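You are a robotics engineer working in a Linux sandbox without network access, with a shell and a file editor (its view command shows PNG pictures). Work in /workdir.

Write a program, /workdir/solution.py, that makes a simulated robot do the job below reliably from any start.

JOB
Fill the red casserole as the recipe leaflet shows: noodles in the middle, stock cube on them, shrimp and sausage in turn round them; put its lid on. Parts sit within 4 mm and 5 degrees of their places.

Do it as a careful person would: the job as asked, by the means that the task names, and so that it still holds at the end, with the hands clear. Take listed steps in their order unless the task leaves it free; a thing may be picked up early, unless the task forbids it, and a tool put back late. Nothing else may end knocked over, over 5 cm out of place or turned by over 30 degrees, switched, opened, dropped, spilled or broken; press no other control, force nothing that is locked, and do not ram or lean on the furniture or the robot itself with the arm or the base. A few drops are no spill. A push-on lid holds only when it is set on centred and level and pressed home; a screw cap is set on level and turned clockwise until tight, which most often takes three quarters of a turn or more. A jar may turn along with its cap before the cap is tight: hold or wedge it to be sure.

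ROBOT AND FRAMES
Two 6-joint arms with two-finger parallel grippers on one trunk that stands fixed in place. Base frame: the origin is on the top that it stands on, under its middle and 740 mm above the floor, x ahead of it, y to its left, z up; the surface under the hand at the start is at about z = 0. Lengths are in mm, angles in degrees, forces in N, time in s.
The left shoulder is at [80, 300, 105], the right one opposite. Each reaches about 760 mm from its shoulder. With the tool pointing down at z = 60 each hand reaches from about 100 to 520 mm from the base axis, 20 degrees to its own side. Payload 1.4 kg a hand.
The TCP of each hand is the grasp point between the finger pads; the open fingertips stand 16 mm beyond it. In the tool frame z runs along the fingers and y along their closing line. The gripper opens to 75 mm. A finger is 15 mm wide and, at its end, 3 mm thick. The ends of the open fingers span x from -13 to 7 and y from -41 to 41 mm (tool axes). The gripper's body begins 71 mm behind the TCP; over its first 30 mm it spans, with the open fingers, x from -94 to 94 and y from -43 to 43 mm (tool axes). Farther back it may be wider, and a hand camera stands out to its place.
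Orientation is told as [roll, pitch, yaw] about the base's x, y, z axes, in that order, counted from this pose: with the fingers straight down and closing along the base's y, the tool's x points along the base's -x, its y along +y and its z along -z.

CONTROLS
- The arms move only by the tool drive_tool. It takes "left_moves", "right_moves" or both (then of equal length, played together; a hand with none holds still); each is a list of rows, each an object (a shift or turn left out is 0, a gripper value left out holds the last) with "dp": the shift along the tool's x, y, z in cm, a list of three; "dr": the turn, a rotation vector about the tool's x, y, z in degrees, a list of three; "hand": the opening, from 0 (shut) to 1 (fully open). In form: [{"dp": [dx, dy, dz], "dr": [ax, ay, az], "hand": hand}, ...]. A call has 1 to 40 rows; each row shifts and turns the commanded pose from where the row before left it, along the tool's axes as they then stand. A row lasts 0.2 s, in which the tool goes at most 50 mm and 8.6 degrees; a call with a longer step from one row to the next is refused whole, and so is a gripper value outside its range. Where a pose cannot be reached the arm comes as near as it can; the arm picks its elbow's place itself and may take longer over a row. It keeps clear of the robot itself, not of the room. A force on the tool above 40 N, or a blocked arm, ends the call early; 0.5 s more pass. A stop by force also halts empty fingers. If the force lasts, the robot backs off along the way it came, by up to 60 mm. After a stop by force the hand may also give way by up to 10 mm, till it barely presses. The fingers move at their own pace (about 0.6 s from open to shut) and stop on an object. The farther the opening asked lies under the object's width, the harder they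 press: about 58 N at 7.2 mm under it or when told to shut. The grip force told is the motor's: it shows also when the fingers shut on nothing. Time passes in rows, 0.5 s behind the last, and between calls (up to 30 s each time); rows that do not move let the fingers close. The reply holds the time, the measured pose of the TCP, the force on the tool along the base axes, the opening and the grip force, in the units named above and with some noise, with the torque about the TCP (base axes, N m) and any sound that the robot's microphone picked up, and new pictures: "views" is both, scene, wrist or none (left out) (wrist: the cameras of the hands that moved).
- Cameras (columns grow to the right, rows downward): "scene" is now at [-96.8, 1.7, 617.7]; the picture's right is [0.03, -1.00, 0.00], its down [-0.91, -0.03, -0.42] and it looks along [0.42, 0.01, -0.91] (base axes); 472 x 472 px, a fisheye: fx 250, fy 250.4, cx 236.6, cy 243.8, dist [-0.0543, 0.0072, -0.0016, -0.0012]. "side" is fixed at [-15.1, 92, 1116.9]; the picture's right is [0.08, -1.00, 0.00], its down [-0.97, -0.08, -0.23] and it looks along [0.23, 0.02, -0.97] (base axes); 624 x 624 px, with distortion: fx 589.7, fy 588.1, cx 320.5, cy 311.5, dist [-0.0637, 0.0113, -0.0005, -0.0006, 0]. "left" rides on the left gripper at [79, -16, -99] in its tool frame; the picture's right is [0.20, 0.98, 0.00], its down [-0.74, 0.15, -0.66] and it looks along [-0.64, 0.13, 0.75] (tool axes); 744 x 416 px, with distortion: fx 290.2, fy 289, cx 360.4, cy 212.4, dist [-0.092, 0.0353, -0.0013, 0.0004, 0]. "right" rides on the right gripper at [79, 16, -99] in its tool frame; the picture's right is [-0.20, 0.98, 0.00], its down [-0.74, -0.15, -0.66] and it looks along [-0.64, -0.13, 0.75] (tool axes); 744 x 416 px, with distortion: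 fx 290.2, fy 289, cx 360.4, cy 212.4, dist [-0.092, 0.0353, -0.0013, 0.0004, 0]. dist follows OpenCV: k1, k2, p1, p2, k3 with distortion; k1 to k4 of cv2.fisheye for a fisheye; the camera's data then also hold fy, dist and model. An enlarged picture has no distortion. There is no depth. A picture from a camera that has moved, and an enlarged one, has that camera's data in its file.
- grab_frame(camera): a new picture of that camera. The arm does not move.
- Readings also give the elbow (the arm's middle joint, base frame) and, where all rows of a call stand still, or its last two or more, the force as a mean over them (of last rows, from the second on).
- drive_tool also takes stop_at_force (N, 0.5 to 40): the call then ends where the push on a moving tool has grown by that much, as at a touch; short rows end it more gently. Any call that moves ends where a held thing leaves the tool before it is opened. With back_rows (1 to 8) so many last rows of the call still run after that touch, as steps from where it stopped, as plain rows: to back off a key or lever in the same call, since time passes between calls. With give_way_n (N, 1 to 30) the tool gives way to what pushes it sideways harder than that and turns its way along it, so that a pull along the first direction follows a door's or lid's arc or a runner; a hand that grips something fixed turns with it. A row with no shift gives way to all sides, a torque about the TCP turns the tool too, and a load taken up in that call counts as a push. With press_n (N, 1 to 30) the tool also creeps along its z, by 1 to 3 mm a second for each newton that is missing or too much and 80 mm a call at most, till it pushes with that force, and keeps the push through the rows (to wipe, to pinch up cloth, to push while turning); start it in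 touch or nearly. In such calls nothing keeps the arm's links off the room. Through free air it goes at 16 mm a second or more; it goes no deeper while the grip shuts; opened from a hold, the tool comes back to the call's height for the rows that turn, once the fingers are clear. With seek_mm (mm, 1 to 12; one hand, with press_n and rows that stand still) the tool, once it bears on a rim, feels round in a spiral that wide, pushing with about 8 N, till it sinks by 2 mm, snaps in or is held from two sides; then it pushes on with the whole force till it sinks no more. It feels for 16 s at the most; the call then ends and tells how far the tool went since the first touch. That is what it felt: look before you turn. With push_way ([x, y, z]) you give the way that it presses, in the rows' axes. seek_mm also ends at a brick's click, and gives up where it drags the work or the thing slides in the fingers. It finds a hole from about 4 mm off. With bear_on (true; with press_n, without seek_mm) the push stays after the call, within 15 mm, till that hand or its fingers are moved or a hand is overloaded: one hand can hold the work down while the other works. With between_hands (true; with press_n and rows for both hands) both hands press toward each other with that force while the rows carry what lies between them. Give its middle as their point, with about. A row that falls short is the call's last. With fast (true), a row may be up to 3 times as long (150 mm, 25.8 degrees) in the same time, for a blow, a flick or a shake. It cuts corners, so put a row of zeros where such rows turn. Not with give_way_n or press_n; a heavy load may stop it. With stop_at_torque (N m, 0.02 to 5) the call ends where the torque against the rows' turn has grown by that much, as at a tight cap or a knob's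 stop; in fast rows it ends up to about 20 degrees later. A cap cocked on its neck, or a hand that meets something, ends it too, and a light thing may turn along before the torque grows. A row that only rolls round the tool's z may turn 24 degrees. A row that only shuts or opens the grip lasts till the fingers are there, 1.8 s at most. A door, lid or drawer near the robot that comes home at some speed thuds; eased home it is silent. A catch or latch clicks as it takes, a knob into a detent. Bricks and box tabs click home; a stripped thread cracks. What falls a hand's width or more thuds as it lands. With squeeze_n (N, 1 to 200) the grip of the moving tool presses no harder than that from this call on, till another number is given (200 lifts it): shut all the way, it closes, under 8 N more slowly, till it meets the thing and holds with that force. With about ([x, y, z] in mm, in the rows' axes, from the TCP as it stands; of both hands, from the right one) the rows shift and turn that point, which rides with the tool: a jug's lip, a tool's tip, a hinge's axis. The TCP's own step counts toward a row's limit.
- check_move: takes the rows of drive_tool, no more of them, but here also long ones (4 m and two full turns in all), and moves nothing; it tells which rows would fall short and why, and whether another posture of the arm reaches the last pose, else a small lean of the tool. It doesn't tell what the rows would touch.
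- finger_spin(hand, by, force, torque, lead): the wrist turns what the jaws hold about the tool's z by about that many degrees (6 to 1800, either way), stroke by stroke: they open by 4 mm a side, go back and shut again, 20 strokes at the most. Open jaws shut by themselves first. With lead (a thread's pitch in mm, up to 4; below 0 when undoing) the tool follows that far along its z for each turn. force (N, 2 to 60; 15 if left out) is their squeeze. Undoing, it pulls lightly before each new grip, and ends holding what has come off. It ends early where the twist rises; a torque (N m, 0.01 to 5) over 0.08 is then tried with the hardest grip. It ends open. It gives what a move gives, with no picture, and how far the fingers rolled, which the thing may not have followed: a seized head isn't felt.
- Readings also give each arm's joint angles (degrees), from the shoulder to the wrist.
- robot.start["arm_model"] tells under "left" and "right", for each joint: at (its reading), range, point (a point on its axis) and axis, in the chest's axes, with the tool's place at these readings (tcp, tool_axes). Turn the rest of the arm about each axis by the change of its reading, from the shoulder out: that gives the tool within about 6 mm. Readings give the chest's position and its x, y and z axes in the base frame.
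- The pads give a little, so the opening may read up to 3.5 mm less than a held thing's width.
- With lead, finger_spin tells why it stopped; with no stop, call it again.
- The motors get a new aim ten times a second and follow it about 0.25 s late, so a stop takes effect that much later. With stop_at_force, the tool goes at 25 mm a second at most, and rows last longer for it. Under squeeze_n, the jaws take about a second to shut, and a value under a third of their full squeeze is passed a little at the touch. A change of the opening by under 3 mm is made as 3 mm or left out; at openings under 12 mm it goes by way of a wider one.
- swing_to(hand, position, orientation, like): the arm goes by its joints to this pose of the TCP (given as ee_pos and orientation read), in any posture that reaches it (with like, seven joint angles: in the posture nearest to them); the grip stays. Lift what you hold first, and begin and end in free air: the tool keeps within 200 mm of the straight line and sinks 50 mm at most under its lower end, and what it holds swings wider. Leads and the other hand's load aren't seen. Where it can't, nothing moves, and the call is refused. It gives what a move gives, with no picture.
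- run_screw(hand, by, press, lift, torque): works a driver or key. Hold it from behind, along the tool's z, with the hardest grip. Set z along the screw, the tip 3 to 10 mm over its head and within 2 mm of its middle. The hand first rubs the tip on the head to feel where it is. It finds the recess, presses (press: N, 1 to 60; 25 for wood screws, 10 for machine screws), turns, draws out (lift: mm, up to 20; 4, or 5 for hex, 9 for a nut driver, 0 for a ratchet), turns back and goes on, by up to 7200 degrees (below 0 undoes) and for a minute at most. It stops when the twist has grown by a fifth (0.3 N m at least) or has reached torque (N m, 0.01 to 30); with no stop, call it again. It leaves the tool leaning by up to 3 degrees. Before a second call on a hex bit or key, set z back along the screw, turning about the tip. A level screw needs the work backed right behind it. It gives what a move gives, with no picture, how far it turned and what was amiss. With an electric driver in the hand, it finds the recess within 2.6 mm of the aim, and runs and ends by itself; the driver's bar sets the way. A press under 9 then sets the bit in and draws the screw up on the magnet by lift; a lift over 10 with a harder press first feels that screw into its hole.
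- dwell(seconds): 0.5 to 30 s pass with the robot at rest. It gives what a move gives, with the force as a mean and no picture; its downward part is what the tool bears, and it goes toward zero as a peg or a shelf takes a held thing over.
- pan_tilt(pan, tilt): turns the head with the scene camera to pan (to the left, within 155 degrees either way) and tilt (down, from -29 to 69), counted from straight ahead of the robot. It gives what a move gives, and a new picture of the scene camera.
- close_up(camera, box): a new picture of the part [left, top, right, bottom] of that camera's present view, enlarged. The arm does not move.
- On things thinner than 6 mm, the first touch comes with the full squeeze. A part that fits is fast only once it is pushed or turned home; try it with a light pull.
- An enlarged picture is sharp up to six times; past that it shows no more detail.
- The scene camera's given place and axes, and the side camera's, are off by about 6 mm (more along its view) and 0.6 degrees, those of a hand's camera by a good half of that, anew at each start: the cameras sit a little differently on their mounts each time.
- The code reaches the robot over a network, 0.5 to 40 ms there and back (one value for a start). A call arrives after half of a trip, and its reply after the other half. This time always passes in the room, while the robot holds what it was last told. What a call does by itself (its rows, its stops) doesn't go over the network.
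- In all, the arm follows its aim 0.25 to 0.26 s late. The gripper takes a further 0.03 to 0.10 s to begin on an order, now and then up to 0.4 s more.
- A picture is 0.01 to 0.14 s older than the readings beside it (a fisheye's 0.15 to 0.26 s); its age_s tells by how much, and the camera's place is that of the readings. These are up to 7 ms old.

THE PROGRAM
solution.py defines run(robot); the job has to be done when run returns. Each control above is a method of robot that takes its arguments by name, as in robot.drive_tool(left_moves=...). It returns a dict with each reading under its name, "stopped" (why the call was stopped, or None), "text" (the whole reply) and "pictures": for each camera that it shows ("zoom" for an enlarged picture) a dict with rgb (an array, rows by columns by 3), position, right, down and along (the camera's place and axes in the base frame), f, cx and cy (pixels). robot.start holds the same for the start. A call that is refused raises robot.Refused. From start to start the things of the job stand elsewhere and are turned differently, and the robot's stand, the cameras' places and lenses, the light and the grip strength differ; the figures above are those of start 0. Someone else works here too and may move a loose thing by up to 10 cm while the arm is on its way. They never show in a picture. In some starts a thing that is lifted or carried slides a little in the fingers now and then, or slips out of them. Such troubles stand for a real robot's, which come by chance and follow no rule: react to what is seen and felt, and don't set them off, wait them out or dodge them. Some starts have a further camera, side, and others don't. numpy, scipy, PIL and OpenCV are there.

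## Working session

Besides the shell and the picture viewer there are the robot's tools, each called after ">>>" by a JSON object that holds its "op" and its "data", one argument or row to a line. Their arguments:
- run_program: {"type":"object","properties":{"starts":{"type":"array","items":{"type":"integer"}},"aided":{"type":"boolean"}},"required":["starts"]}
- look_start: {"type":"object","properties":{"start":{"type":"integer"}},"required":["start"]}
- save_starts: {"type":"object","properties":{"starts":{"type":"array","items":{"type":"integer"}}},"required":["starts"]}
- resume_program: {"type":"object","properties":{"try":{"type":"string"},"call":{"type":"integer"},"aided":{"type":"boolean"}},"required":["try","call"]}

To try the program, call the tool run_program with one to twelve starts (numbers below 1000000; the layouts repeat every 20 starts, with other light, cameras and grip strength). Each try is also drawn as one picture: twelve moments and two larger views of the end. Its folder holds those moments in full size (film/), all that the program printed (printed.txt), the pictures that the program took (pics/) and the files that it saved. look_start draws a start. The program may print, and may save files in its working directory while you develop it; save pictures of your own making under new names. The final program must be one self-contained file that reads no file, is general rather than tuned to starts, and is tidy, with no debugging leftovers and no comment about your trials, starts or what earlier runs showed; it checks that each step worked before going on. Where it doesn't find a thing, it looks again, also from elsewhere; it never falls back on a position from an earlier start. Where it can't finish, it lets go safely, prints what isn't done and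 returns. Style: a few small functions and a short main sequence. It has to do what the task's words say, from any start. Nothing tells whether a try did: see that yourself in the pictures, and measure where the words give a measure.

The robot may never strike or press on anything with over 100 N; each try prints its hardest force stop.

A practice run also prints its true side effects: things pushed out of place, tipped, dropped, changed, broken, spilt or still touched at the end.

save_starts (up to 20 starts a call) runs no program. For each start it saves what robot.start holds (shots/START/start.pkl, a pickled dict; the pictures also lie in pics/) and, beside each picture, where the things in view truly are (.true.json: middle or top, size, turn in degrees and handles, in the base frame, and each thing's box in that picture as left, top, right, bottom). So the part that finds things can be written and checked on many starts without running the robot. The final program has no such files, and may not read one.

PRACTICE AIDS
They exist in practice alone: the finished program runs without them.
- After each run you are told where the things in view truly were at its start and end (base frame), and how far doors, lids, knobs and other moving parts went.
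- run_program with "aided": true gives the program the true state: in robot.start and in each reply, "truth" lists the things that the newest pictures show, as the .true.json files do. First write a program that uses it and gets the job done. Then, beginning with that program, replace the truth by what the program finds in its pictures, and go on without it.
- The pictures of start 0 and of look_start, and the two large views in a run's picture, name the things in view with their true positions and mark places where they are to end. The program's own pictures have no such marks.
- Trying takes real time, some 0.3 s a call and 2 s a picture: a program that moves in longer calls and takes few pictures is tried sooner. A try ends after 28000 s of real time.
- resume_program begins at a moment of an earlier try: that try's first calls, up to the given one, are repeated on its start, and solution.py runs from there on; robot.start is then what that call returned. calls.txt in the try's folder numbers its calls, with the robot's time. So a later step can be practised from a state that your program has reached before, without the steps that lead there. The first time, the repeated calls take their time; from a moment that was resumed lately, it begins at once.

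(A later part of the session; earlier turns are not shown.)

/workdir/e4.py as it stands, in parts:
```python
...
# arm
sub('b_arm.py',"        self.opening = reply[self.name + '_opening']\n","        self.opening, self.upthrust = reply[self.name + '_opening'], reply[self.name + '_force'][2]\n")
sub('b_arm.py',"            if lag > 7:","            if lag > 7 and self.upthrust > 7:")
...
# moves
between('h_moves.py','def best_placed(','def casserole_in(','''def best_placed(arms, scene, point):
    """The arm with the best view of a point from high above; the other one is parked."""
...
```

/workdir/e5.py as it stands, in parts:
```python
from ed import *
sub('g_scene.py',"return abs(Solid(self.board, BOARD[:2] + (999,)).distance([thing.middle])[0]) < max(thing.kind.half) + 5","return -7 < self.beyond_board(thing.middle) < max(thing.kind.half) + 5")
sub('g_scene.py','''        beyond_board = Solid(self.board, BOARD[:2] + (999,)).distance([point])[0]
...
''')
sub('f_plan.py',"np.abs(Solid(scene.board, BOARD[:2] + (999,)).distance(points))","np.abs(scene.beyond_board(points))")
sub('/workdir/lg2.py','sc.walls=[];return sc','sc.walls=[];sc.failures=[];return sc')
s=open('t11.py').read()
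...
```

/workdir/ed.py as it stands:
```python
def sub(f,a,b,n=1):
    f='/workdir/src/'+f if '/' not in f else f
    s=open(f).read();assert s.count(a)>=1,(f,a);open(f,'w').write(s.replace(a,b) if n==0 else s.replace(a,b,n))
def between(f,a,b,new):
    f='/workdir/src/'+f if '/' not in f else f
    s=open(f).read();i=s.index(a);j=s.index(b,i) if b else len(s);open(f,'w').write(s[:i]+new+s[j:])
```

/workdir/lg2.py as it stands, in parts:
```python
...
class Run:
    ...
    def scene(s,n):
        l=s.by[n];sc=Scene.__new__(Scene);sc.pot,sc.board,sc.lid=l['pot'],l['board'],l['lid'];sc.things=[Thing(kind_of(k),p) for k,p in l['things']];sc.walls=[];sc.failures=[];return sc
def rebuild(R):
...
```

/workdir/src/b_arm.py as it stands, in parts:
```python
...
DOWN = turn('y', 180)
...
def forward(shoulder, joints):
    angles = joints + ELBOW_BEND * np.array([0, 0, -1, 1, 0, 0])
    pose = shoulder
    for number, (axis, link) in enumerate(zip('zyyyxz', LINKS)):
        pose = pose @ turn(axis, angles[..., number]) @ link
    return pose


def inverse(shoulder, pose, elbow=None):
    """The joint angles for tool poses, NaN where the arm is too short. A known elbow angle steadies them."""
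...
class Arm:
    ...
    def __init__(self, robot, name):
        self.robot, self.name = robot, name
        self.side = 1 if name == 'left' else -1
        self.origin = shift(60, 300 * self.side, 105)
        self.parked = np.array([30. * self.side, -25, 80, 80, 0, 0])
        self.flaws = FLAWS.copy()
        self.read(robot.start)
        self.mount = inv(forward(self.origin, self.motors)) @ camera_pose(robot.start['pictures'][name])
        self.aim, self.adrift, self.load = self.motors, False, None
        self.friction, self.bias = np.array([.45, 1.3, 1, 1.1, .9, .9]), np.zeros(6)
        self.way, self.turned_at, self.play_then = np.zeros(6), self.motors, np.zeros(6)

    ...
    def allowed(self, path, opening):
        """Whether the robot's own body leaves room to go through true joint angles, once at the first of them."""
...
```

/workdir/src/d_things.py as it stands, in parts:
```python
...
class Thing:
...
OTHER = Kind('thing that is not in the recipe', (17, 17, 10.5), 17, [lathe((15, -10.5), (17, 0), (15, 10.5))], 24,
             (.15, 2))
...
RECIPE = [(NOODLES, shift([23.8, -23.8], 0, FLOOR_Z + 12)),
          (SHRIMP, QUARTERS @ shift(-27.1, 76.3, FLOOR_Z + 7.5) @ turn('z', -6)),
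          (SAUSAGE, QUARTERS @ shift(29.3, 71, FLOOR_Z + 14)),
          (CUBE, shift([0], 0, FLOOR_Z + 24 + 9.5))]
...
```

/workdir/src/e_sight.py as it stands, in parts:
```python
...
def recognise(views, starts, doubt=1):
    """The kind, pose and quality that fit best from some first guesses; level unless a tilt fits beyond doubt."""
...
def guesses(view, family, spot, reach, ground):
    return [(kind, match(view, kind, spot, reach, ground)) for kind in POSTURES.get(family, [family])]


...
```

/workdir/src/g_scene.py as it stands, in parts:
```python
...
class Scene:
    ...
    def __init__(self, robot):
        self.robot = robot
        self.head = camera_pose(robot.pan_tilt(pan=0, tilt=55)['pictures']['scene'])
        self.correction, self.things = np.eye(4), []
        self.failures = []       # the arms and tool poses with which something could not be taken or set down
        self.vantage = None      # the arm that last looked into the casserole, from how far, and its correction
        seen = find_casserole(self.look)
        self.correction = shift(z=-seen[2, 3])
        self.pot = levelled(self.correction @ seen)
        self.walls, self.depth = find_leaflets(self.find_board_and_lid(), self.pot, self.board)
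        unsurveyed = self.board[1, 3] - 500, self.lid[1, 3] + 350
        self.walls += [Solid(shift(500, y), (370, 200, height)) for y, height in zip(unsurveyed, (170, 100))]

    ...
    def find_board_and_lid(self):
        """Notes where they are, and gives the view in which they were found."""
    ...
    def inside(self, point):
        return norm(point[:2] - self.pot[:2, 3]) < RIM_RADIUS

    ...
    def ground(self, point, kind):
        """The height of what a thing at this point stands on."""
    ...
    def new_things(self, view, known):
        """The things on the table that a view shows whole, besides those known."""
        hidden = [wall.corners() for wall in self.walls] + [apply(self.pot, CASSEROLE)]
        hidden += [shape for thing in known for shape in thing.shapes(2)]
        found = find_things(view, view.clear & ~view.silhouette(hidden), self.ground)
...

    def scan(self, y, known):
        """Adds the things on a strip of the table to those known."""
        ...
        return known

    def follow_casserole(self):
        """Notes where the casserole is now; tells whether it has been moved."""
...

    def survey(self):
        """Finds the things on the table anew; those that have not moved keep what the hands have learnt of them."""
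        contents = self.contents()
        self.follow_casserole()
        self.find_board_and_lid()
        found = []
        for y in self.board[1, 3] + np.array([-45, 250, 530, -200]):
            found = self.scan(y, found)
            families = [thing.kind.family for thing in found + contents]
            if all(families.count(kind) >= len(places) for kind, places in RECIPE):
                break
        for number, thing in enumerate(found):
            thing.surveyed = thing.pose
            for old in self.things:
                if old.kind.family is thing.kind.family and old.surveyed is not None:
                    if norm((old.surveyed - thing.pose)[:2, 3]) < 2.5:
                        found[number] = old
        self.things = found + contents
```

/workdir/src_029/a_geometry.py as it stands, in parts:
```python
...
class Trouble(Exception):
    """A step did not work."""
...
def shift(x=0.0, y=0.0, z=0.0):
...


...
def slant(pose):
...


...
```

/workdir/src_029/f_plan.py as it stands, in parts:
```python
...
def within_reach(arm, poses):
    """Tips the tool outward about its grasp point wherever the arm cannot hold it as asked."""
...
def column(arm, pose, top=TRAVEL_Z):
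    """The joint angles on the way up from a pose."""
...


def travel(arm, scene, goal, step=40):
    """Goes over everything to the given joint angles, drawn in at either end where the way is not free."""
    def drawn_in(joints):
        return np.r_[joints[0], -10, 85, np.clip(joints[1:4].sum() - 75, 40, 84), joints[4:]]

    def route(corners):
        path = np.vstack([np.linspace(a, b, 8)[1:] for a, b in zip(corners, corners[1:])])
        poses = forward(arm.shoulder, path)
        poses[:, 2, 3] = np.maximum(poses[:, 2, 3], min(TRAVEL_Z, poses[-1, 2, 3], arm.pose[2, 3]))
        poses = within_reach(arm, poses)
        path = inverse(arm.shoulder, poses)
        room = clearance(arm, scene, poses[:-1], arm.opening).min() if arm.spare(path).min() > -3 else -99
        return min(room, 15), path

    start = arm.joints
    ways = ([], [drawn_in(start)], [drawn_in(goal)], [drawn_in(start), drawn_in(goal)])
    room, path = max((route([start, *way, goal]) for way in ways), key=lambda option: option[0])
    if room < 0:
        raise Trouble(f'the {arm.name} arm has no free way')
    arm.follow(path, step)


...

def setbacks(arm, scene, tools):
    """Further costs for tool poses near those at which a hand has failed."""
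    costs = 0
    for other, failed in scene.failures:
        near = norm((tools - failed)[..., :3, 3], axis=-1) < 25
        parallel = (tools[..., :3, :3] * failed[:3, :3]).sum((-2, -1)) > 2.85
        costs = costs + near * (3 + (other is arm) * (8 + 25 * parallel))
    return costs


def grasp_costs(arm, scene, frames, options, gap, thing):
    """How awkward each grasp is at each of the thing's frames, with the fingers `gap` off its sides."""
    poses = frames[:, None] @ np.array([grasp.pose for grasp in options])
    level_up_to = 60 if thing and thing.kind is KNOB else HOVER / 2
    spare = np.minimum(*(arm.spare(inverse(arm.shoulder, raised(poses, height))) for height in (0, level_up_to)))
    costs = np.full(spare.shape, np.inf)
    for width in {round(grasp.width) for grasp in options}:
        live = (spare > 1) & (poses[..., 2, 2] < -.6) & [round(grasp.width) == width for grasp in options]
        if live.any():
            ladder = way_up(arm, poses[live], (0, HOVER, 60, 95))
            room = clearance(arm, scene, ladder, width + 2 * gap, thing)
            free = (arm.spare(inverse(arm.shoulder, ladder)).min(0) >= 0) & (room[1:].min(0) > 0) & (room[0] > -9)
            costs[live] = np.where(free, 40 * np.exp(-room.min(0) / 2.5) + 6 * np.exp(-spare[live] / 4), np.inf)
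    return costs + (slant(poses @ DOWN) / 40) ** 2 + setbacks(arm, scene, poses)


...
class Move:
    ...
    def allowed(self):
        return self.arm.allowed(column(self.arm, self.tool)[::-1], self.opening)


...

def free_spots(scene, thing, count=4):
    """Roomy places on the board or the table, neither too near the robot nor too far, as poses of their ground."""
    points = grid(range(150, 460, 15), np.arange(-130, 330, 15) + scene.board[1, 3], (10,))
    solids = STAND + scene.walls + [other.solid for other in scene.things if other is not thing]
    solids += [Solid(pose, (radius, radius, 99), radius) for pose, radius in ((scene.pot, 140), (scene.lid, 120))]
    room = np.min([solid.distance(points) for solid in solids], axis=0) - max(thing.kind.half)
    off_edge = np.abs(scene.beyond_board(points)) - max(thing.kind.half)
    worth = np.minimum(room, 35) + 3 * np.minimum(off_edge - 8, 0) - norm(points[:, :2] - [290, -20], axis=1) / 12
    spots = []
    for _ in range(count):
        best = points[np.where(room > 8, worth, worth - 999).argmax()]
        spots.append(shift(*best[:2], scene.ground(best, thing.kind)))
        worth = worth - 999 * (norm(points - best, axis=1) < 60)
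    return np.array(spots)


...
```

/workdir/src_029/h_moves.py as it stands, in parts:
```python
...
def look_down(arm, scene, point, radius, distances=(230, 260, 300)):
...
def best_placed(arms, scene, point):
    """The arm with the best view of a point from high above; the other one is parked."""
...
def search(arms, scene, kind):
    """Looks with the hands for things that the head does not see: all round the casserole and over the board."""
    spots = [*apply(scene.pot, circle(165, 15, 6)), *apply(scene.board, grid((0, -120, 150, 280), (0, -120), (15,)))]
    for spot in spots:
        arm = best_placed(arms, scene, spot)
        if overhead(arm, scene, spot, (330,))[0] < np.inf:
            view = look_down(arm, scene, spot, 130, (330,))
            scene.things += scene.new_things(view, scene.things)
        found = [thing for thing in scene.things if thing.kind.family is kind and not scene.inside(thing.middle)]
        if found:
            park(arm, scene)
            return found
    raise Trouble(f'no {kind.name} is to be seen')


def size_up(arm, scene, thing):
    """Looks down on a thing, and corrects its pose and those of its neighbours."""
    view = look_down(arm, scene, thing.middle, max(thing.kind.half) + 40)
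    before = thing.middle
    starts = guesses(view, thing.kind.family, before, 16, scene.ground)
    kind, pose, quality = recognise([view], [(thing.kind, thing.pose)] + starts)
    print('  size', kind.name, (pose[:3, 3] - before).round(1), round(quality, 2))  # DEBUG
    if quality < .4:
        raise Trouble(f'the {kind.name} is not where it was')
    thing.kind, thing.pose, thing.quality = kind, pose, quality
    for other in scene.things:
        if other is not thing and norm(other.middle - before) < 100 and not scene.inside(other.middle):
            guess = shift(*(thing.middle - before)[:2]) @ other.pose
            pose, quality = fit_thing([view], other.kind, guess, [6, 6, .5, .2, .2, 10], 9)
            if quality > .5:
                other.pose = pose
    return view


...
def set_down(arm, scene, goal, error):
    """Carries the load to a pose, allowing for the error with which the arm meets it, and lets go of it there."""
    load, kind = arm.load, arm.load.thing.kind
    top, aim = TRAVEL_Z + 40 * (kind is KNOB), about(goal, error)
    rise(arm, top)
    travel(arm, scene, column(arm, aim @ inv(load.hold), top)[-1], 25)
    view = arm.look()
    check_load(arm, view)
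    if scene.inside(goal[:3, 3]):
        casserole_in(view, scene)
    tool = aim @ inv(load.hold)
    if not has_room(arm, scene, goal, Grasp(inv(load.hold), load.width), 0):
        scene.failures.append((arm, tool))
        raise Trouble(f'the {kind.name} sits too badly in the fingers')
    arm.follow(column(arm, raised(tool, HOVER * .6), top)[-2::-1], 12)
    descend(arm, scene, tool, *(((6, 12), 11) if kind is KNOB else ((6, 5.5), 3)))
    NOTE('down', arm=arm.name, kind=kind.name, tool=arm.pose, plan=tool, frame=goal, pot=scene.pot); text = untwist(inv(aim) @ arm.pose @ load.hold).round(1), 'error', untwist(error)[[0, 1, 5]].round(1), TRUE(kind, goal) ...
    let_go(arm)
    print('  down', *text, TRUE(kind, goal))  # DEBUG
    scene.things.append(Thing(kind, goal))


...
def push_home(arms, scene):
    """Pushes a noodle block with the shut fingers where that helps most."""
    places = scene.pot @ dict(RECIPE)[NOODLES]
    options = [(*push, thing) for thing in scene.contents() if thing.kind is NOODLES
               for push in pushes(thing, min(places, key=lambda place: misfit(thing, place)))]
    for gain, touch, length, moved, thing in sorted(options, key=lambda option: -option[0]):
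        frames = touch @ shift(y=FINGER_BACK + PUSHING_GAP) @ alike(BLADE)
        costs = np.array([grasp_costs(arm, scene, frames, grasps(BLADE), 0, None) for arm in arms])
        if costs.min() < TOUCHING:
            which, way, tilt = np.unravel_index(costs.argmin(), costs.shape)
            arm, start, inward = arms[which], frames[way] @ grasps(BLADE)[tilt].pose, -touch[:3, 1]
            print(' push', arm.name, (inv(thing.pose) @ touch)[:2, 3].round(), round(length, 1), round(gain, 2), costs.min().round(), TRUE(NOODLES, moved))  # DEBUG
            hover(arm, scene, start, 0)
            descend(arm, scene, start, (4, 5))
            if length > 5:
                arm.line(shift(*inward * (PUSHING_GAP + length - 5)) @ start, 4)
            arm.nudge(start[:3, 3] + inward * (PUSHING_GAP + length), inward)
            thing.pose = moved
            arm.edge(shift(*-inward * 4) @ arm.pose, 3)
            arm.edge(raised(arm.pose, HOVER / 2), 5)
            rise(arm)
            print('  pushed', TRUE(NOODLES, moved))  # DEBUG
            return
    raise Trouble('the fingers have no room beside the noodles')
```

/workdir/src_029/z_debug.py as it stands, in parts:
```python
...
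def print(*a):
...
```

```bash
cd /workdir; python3 - <<'E'
from ed import *
# travel
sub('f_plan.py','''    """Goes over everything to the given joint angles, drawn in at either end where the way is not free."""
''','''    """Goes over everything to the given joint angles, drawn in or stretched out where the way is not free."""
''')
sub('f_plan.py','''    def route(corners):''','''    def stretched(joints):
        return inverse(arm.shoulder, within_reach(arm, shift(x=[60]) @ forward(arm.shoulder, joints)))[0]

    def route(corners):''')
sub('f_plan.py','''    ways = ([], [drawn_in(start)], [drawn_in(goal)], [drawn_in(start), drawn_in(goal)])
''','''    ways = ([], [drawn_in(start)], [drawn_in(goal)], [drawn_in(start), drawn_in(goal)],
            [stretched(start), stretched(goal)])
''')
# barred poses
sub('b_arm.py','''        self.aim, self.adrift, self.load = self.motors, False, None
''','''        self.aim, self.adrift, self.load = self.motors, False, None
        self.barred = []     # tool poses for which the robot's own body has proved to leave no room
''')
between('f_plan.py','def setbacks','def grasp_costs','''def likeness(tools, other):
    """Which tool poses are near another, and which are turned like it as well."""
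    near = norm((tools - other)[..., :3, 3], axis=-1) < 25
    return near, near & ((tools[..., :3, :3] * other[:3, :3]).sum((-2, -1)) > 2.85)


def setbacks(arm, scene, tools):
    """Further costs for tool poses near those at which a hand has failed."""
    costs = 0
    for other, failed in scene.failures:
        near, parallel = likeness(tools, failed)
        costs = costs + 3 * near + (other is arm) * (8 * near + 25 * parallel)
    return costs


''')
sub('f_plan.py','''    return costs + (slant(poses @ DOWN) / 40) ** 2 + setbacks(arm, scene, poses)
''','''    costs += sum(30 * likeness(poses, barred)[1] for barred in arm.barred)
    return costs + (slant(poses @ DOWN) / 40) ** 2 + setbacks(arm, scene, poses)
''')
sub('f_plan.py','''        return self.arm.allowed(column(self.arm, self.tool)[::-1], self.opening)
''','''        return self.arm.allowed(column(self.arm, self.tool)[::-1], self.opening)
''')
E
grep -n "barred" src/*.py
```

```text
src/b_arm.py:179:        self.barred = []     # tool poses for which the robot's own body has proved to leave no room
src/f_plan.py:194:    costs += sum(30 * likeness(poses, barred)[1] for barred in arm.barred)
```

```bash
cd /workdir; python3 - <<'E'
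from ed import *
sub('b_arm.py','''        self.barred = []     # tool poses for which the robot's own body has proved to leave no room
''','')
sub('f_plan.py','''    costs += sum(30 * likeness(poses, barred)[1] for barred in arm.barred)
''','')
between('f_plan.py','def likeness','def grasp_costs','''def setbacks(arm, scene, tools):
    """Further costs for tool poses near those at which a hand has failed."""
    costs = 0
    for other, failed in scene.failures:
        near = norm((tools - failed)[..., :3, 3], axis=-1) < 25
        parallel = (tools[..., :3, :3] * failed[:3, :3]).sum((-2, -1)) > 2.85
        costs = costs + near * (3 + (other is arm) * (8 + 25 * parallel))
    return costs


''')
sub('f_plan.py','def free_spots(scene, thing, count=4):\n    """Roomy places on the board or the table, neither too near the robot nor too far, as poses of their ground."""','def free_spots(scene, thing, count=6):\n    """Roomy and little used places on the board or the table, within easy reach, as poses of their ground."""')
sub('f_plan.py','''    spots = []
    for _ in range(count):''','''    worth -= 20 * sum(norm(points - stop, axis=1) < 40 for stop in scene.stops) ** 2
    spots = []
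    for _ in range(count):''')
sub('g_scene.py','''        self.vantage = None ''','''        self.stops = []          # where things were set down on their way
        self.vantage = None ''')
sub('h_moves.py','''    scene.things.append(Thing(kind, goal))
''','''    if scene.inside(goal[:3, 3]):
        scene.things.append(Thing(kind, goal))
    else:
        scene.stops.append(goal[:3, 3])
''')
# survey
between('g_scene.py','    def survey(self):',None,'''    def recall(self, seen):
        """The thing that the head sees: a known one, with what the hands have learnt of it, or else a new one."""
        for thing in self.things:
            if thing.sighting and thing.sighting.kind.family is seen.kind.family:
                mistaken = thing.kind.family is not seen.kind.family
                if norm((thing.sighting.middle - seen.middle)[:2]) < (15 if mistaken else 2.5):
                    return thing
        return replace(seen, sighting=seen)

    def survey(self):
        """Finds the things on the table anew, and keeps those that only the hands have seen."""
        contents = self.contents()
        self.follow_casserole()
        self.find_board_and_lid()
        seen = []
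        for y in self.board[1, 3] + np.array([-45, 250, 530, -200]):
            seen = self.scan(y, seen)
            found = [*map(self.recall, seen), *contents]
            families = [thing.kind.family for thing in found]
            if all(families.count(kind) >= len(places) for kind, places in RECIPE):
                break
        self.things = found + [thing for thing in self.things
                               if not thing.sighting and thing.quality > .5 and not beside(thing, found)]

    def take_in(self, view):
        """Adds what a hand's view shows on the table, and puts right what the head has mistaken."""
        for seen in self.new_things(view, []):
            thing = beside(seen, self.things)
            if not thing and seen.quality > .5:
                self.things.append(seen)
            elif thing and thing.kind.family is not seen.kind.family and seen.quality > min(thing.quality + .1, .8):
                thing.kind, thing.pose, thing.quality = seen.kind, seen.pose, seen.quality


def beside(thing, others):
    """The one of the others that is about where a thing is, if any."""
    near = [other for other in others if norm((other.middle - thing.middle)[:2]) < max(other.kind.half) + 4]
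    return min(near, key=lambda other: norm(other.middle - thing.middle), default=None)
''')
# hands
sub('h_moves.py','''    for spot in spots:
        arm = best_placed(arms, scene, spot)''','''    doubtful = [thing.middle for thing in scene.things if thing.sighting and thing.quality < .7]
    for spot in doubtful + spots:
        arm = best_placed(arms, scene, spot)''')
sub('h_moves.py','''            view = look_down(arm, scene, spot, 130, (330,))
            scene.things += scene.new_things(view, scene.things)
''','''            scene.take_in(look_down(arm, scene, spot, 130, (330,)))
''')
between('h_moves.py','def size_up','''    for other in scene.things:
        if other is not thing and norm(other.middle - before)''','''def confirm(scene, thing, quality):
    """Gives up on a thing that does not fit what a hand sees."""
    if quality < .4:
        name = thing.kind.name
        if not scene.inside(thing.middle):
            thing.kind, thing.quality = OTHER, .3
        raise Trouble(f'the {name} is not where it was')


def size_up(arm, scene, thing):
    """Looks down on a thing, and corrects its pose and those of its neighbours."""
    view = look_down(arm, scene, thing.middle, max(thing.kind.half) + 40)
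    family, before = thing.kind.family, thing.middle
    scene.take_in(view)
    if thing.kind.family is not family:
        raise Trouble(f'what looked like a {family.name} is something else')
    kind, pose, quality = recognise([view], [(thing.kind, thing.pose)] + guesses(view, family, before, 16, scene.ground))
    print('  size', kind.name, (pose[:3, 3] - before).round(1), round(quality, 2))  # DEBUG
    confirm(scene, thing, quality)
    thing.kind, thing.pose, thing.quality = kind, pose, quality
''')
sub('h_moves.py','''    if quality < .4:
        raise Trouble(f'the {kind.name} is not where it was')
    thing.kind, thing.pose = kind, pose
''','''    confirm(scene, thing, quality)
    thing.kind, thing.pose = kind, pose
''')
# pushes
sub('h_moves.py','''            print(' push', arm.name''','''            lack = 0
            if thing.pushed and thing.pushed[0] @ inward > .9:
                lack = np.clip((thing.pushed[1] - thing.middle) @ inward, 0, 2.5)
            length += lack
            print(' push', round(lack, 1), arm.name''')
sub('h_moves.py','''            thing.pose = moved
''','''            thing.pose, thing.pushed = moved, (inward, moved[:3, 3] + lack * inward)
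''')
sub('/workdir/lg2.py',"sc.failures=[]","sc.failures=[];sc.stops=[]")
E
sed -n '/^def size_up/,/^# ----/p' src/h_moves.py
```

```text
def size_up(arm, scene, thing):
    """Looks down on a thing, and corrects its pose and those of its neighbours."""
    view = look_down(arm, scene, thing.middle, max(thing.kind.half) + 40)
    family, before = thing.kind.family, thing.middle
    scene.take_in(view)
    if thing.kind.family is not family:
        raise Trouble(f'what looked like a {family.name} is something else')
    kind, pose, quality = recognise([view], [(thing.kind, thing.pose)] + guesses(view, family, before, 16, scene.ground))
    print('  size', kind.name, (pose[:3, 3] - before).round(1), round(quality, 2))  # DEBUG
    confirm(scene, thing, quality)
    thing.kind, thing.pose, thing.quality = kind, pose, quality
    for other in scene.things:
        if other is not thing and norm(other.middle - before) < 100 and not scene.inside(other.middle):
            guess = shift(*(thing.middle - before)[:2]) @ other.pose
            pose, quality = fit_thing([view], other.kind, guess, [6, 6, .5, .2, .2, 10], 9)
            if quality > .5:
                other.pose = pose
    return view


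# ---------------------------------------------------------------- handling
```

```bash
cd /workdir; ls; wc -l src/*; cat b.sh build.sh
```

```text
b.sh
bear21.pkl
bound.pkl
build.sh
cal21.pkl
cam.py
col.py
e1.py
e2.py
e3.py
e4.py
e5.py
ed.py
emu.py
exrings.py
fitm.py
kin.py
lag.py
leaf.py
lg.py
lg2.py
lib0.py
lib1.py
lib2.py
mont.py
o1.txt
o2.txt
pics
ring.py
rings10.pkl
rings_006_start10.pkl
runs
s.sh
score.py
shots
solution.py
src
src_019
src_029
src_bak_1830
stair.py
start0
surv.py
t1.py
t10.py
t11.py
t12.py
t13.py
t14.py
t15.py
t16.py
t17.py
t18.py
t19.py
t2.py
t20.py
t21.py
t22.py
t23.py
t24.py
t25.py
t26.py
t27.py
t28.py
t29.py
t3.py
t30.py
t31.py
t32.py
t33.py
t34.py
t35.py
t36.py
t37.py
t38.py
t39.py
t4.py
t40.py
t41.py
t42.py
t43.py
t44.py
t45.py
t46.py
t47.py
t48.py
t49.py
t5.py
t50.py
t51.py
t52.py
t53.py
t54.py
t6.py
t60.py
t61.py
t62.py
t63.py
t64.py
t65.py
t66.py
t67.py
t7.py
t70.py
t71.py
t72.py
t73.py
t74.py
t75.py
t76.py
t77.py
t78.py
t79.py
t8.py
t80.py
t81.py
t9.py
t_cal.py
t_cal2.py
t_cal3.py
t_fine.py
t_k.py
t_plan.py
t_probe.py
t_probe2.py
t_probe3.py
tr.py
v
x_aided.py
x_cal.py
x_ctrl.py
x_fine.py
x_push.py
x_self.py
x_self2.py
x_shrimp.py
   97 src/a_geometry.py
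  353 src/b_arm.py
  117 src/c_casserole.py
  133 src/d_things.py
  175 src/e_sight.py
  303 src/f_plan.py
  225 src/g_scene.py
  344 src/h_moves.py
  146 src/i_main.py
   63 src/z_debug.py
 1956 total
#!/bin/bash
cd /workdir; ./build.sh src/[a-i]_*.py src/z_debug.py && python3 -m pyflakes solution.py 2>/dev/null | grep -v "redefinition\|multiple"; date
#!/bin/bash
# usage: build.sh extra-files...   (core parts + given files -> solution.py)
cd /workdir; cat "$@" > solution.py; python3 -c "import ast;ast.parse(open('solution.py').read())"
```

```bash
cd /workdir; cat src/g_scene.py
```

```text
# ---------------------------------------------------------------- the survey by the head's camera

PLAN = np.stack(np.meshgrid(np.arange(-100, 900, 2.), np.arange(-750, 850, 2.), 0, indexing='ij'), -1)[:, :, 0]
BOARD = (150, 100, 4.5)
CASSEROLE = lathe((108, 0), (115, RIM_Z))


def from_above(view, image, z):
    return np.nan_to_num(view.sample(image, PLAN + [0, 0, z]))


def paleness(view):
    """0 on the wooden table, 1 on what is white, grey or black."""
    blue = view.logs @ np.float32([0, -1, 1])
    table = view.sample(blue, PLAN[20:140:4, 200:600:4])
    return np.clip((blue - np.nanpercentile(table, 30)) / .1 - .4, 0, 1)


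def locate(*looks, yaws=(0,)):
    """The pose at which some plan views best show their patterns of 1 and -1."""
    offsets = np.arange(-190, 191, 2)
    local = grid(offsets, offsets, [0]).reshape(len(offsets), -1, 3)
    options = []
    for yaw in yaws:
        scores = 1
        for plan, pattern in looks:
            template = np.float32(pattern(apply(turn('z', -yaw), local)))
            template /= np.where(template > 0, (template > 0).sum(), (template < 0).sum())
            scores *= cv2.filter2D(plan, -1, template, borderType=cv2.BORDER_CONSTANT).clip(0)
        _, score, _, (column, row) = cv2.minMaxLoc(scores)
        options.append((score, shift(*PLAN[row, column]) @ turn('z', yaw)))
    return max(options, key=lambda option: option[0])[1]


def ring(radius, width):
    def pattern(points):
        inward = radius - norm(points, axis=-1)
        return 1. * (np.abs(inward) < width / 2) - ((inward > width) & (inward < width + 20))
    return pattern


def dot(points):
    radius = norm(points, axis=-1)
    return 1. * (radius < 13) - ((radius > 24) & (radius < 50))


def slab(points):
    distance = Solid(shift(), BOARD[:2] + (99,)).distance(points)
    return 1. * ((distance < 0) & (distance > -25)) - ((distance > 0) & (distance < 14))


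def find_casserole(look):
    """The casserole's pose from its red rim and its handles."""
    wide = look()
    pot = locate((from_above(wide, np.clip(wide.warmth / .2, 0, 1), RIM_Z), ring(RIM_RADIUS, 6)))
    view = look(apply(pot, circle(160, RIM_Z)))
    spins = turn('z', np.arange(-180, 0, 2))
    darkness = np.nanmean(view.sample(handle_image(view), apply(pot @ spins, handle_marks()[0])), axis=1)
    pot, marks = fit_casserole(view, pot @ spins[np.nanargmax(darkness)], 10, [10, 10, 6, .4, .4, 4])
    if marks.shape[1] < 60:
        raise Trouble('the casserole is not in sight')
    return pot


def table_end(pale, columns, beyond):
    """The first x beyond a given one at which the bare table gives way to something pale in many columns."""
    x = PLAN[:, 0, 0]
    rise = cv2.filter2D(pale, -1, np.repeat([[-1.], [1.]], 7, axis=0)).clip(0)[:, columns].mean(1) * (x > beyond)
    first = np.argmax(rise > .6 * rise.max())
    return x[first + rise[first:first + 8].argmax()]


def find_leaflets(view, pot, board):
    """The leaning leaflets and the wall that shows between them, and the wall's x."""
    pale, x, y = from_above(view, paleness(view), 0), PLAN[:, 0, 0], PLAN[0, :, 1]
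    foot = table_end(pale, np.abs(y - pot[1, 3]) < 200, pot[0, 3] + 60)
    paper = (pale > .5) & (from_above(view, np.abs(view.warmth) < .05, 0) > .5)
    gap = (paper[(x > foot + 8) & (x < foot + 24)].mean(0) < .4) & (np.abs(y - board[1, 3]) < 190)
    gap = cv2.morphologyEx(np.uint8(gap), cv2.MORPH_OPEN, np.ones((25, 1))).ravel() > 0
    if not gap.any():
        return [leaning(foot, -900, 900)], foot
    wall = table_end(pale, np.abs(y - np.median(y[gap])) < 40, foot + 60)
    return [leaning(foot, y[gap].max(), 900), leaning(foot, -900, y[gap].min()),
            Solid(shift(wall + 50), (50, 900, 400))], wall


def leaning(foot, right, left):
    return Solid(shift(foot, (right + left) / 2) @ turn('y', 27.5) @ shift(60, 0, 153), (60, (left - right) / 2, 153))


class Scene:
    """Where everything is. Heights count from what the casserole stands on."""

    def __init__(self, robot):
        self.robot = robot
        self.head = camera_pose(robot.pan_tilt(pan=0, tilt=55)['pictures']['scene'])
        self.correction, self.things = np.eye(4), []
        self.failures = []       # the arms and tool poses with which something could not be taken or set down
        self.stops = []          # where things were set down on their way
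        self.vantage = None      # the arm that last looked into the casserole, from how far, and its correction
        seen = find_casserole(self.look)
        self.correction = shift(z=-seen[2, 3])
        self.pot = levelled(self.correction @ seen)
        self.walls, self.depth = find_leaflets(self.find_board_and_lid(), self.pot, self.board)
        unsurveyed = self.board[1, 3] - 500, self.lid[1, 3] + 350
        self.walls += [Solid(shift(500, y), (370, 200, height)) for y, height in zip(unsurveyed, (170, 100))]

    def look(self, points=None):
        picture = close_up(self.robot, 'scene', self.correction @ self.head, points)
        return View(picture, self.correction @ camera_pose(picture))

    def find_board_and_lid(self):
        """Notes where they are, and gives the view in which they were found."""
        view = self.look(grid((60, 680), self.pot[1, 3] + [-480, 480], (0,)))
        pale, dark = paleness(view), np.clip(-view.contrast([1, 0, 0]) / .6 - .3, 0, 1)
        self.board = locate((from_above(view, pale * (dark < .15), 9), slab), yaws=range(-12, 13, 2))
        self.lid = locate((from_above(view, np.maximum(pale, np.minimum(2 * dark, 1)), 12), ring(LID_RADIUS - 5, 9)),
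                          (from_above(view, dark, KNOB_Z), dot))
        return view

    def inside(self, point):
        return norm(point[:2] - self.pot[:2, 3]) < RIM_RADIUS

    def contents(self):
        return [thing for thing in self.things if self.inside(thing.middle)]

    def ground(self, point, kind):
        """The height of what a thing at this point stands on."""
        if kind is KNOB:
            return KNOB_Z - KNOB.half[2] + SEAT_Z * (norm(point[:2] - self.pot[:2, 3]) < 2 * RIM_RADIUS - 30)
        if self.inside(point):
            below = [thing.solid.distance([[*point[:2], thing.middle[2]]]) < 3
                     for thing in self.contents() if thing.kind is NOODLES and kind is not NOODLES]
            return FLOOR_Z + 2 * NOODLES.half[2] * any(below)
        return BOARD[2] * np.less(self.beyond_board(point), (0, .7 * min(kind.half[:2]))).sum()

    def beyond_board(self, points):
        return Solid(self.board, BOARD[:2] + (999,)).distance(np.atleast_2d(points)).squeeze()

    def may_tip(self, thing):
        """Whether a thing lies across the board's edge."""
        return -7 < self.beyond_board(thing.middle) < max(thing.kind.half) + 5

    def unhidden(self, view, thing):
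        """The view without the parts in which other things or the casserole's wall may hide a thing."""
        blocks = [shape for other in self.things for shape in other.shapes(1.5)
                  if other is not thing and other.middle[2] + other.kind.half[2] > thing.middle[2]]
        if not self.inside(thing.middle):
            blocks.append(apply(self.pot, CASSEROLE))
        elif not self.inside(view.pose[:3, 3]) and thing.middle[2] < RIM_Z:
            view.clear &= view.silhouette([apply(self.pot, circle(RIM_RADIUS - 5, RIM_Z))])
        view.clear &= ~view.silhouette(blocks)
        return view

    def fixtures(self):
        """What the hand keeps clear of, besides the loose things and the casserole's wall."""
        handles = [Solid(self.pot @ shift(0, y, HANDLE_Z), (37, 21, 8), 10) for y in (131, -131)]
        return self.walls + handles + [Solid(self.board, BOARD[:2] + (5,)),
                                       Solid(self.lid, (LID_RADIUS, LID_RADIUS, 32), LID_RADIUS)]

    def new_things(self, view, known):
        """The things on the table that a view shows whole, besides those known."""
        hidden = [wall.corners() for wall in self.walls] + [apply(self.pot, CASSEROLE)]
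        hidden += [shape for thing in known for shape in thing.shapes(2)]
        found = find_things(view, view.clear & ~view.silhouette(hidden), self.ground)
        return [thing for thing in found if view.shows(np.vstack(thing.shapes(8))).all()]

    def scan(self, y, known):
        """Adds the things on a strip of the table to those known."""
        for near in (60, (self.depth - 20) / 2):
            view = self.look(grid((near, near + (self.depth + 20) / 2), (y - 190, y + 190), (15,)))
            known = known + self.new_things(view, known)
        return known

    def follow_casserole(self):
        """Notes where the casserole is now; tells whether it has been moved."""
        pot = levelled(find_casserole(self.look))
        pot = min(pot @ turn('z', [0, 180]), key=lambda pose: difference(pose, self.pot)[1]) @ shift(z=-pot[2, 3])
        if np.less(difference(pot, self.pot), (3, 2)).all():
            return False
        for thing in self.contents():
            thing.pose = pot @ inv(self.pot) @ thing.pose
        self.pot = pot
        return True

    def recall(self, seen):
        """The thing that the head sees: a known one, with what the hands have learnt of it, or else a new one."""
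        for thing in self.things:
            if thing.sighting and thing.sighting.kind.family is seen.kind.family:
                mistaken = thing.kind.family is not seen.kind.family
                if norm((thing.sighting.middle - seen.middle)[:2]) < (15 if mistaken else 2.5):
                    return thing
        return replace(seen, sighting=seen)

    def survey(self):
        """Finds the things on the table anew, and keeps those that only the hands have seen."""
        contents = self.contents()
        self.follow_casserole()
        self.find_board_and_lid()
        seen = []
        for y in self.board[1, 3] + np.array([-45, 250, 530, -200]):
            seen = self.scan(y, seen)
            found = [*map(self.recall, seen), *contents]
            families = [thing.kind.family for thing in found]
            if all(families.count(kind) >= len(places) for kind, places in RECIPE):
                break
        self.things = found + [thing for thing in self.things
                               if not thing.sighting and thing.quality > .5 and not beside(thing, found)]

    def take_in(self, view):
        """Adds what a hand's view shows on the table, and puts right what the head has mistaken."""
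        for seen in self.new_things(view, []):
            thing = beside(seen, self.things)
            if not thing and seen.quality > .5:
                self.things.append(seen)
            elif thing and thing.kind.family is not seen.kind.family and seen.quality > min(thing.quality + .1, .8):
                thing.kind, thing.pose, thing.quality = seen.kind, seen.pose, seen.quality


def beside(thing, others):
    """The one of the others that is about where a thing is, if any."""
    near = [other for other in others if norm((other.middle - thing.middle)[:2]) < max(other.kind.half) + 4]
    return min(near, key=lambda other: norm(other.middle - thing.middle), default=None)
```

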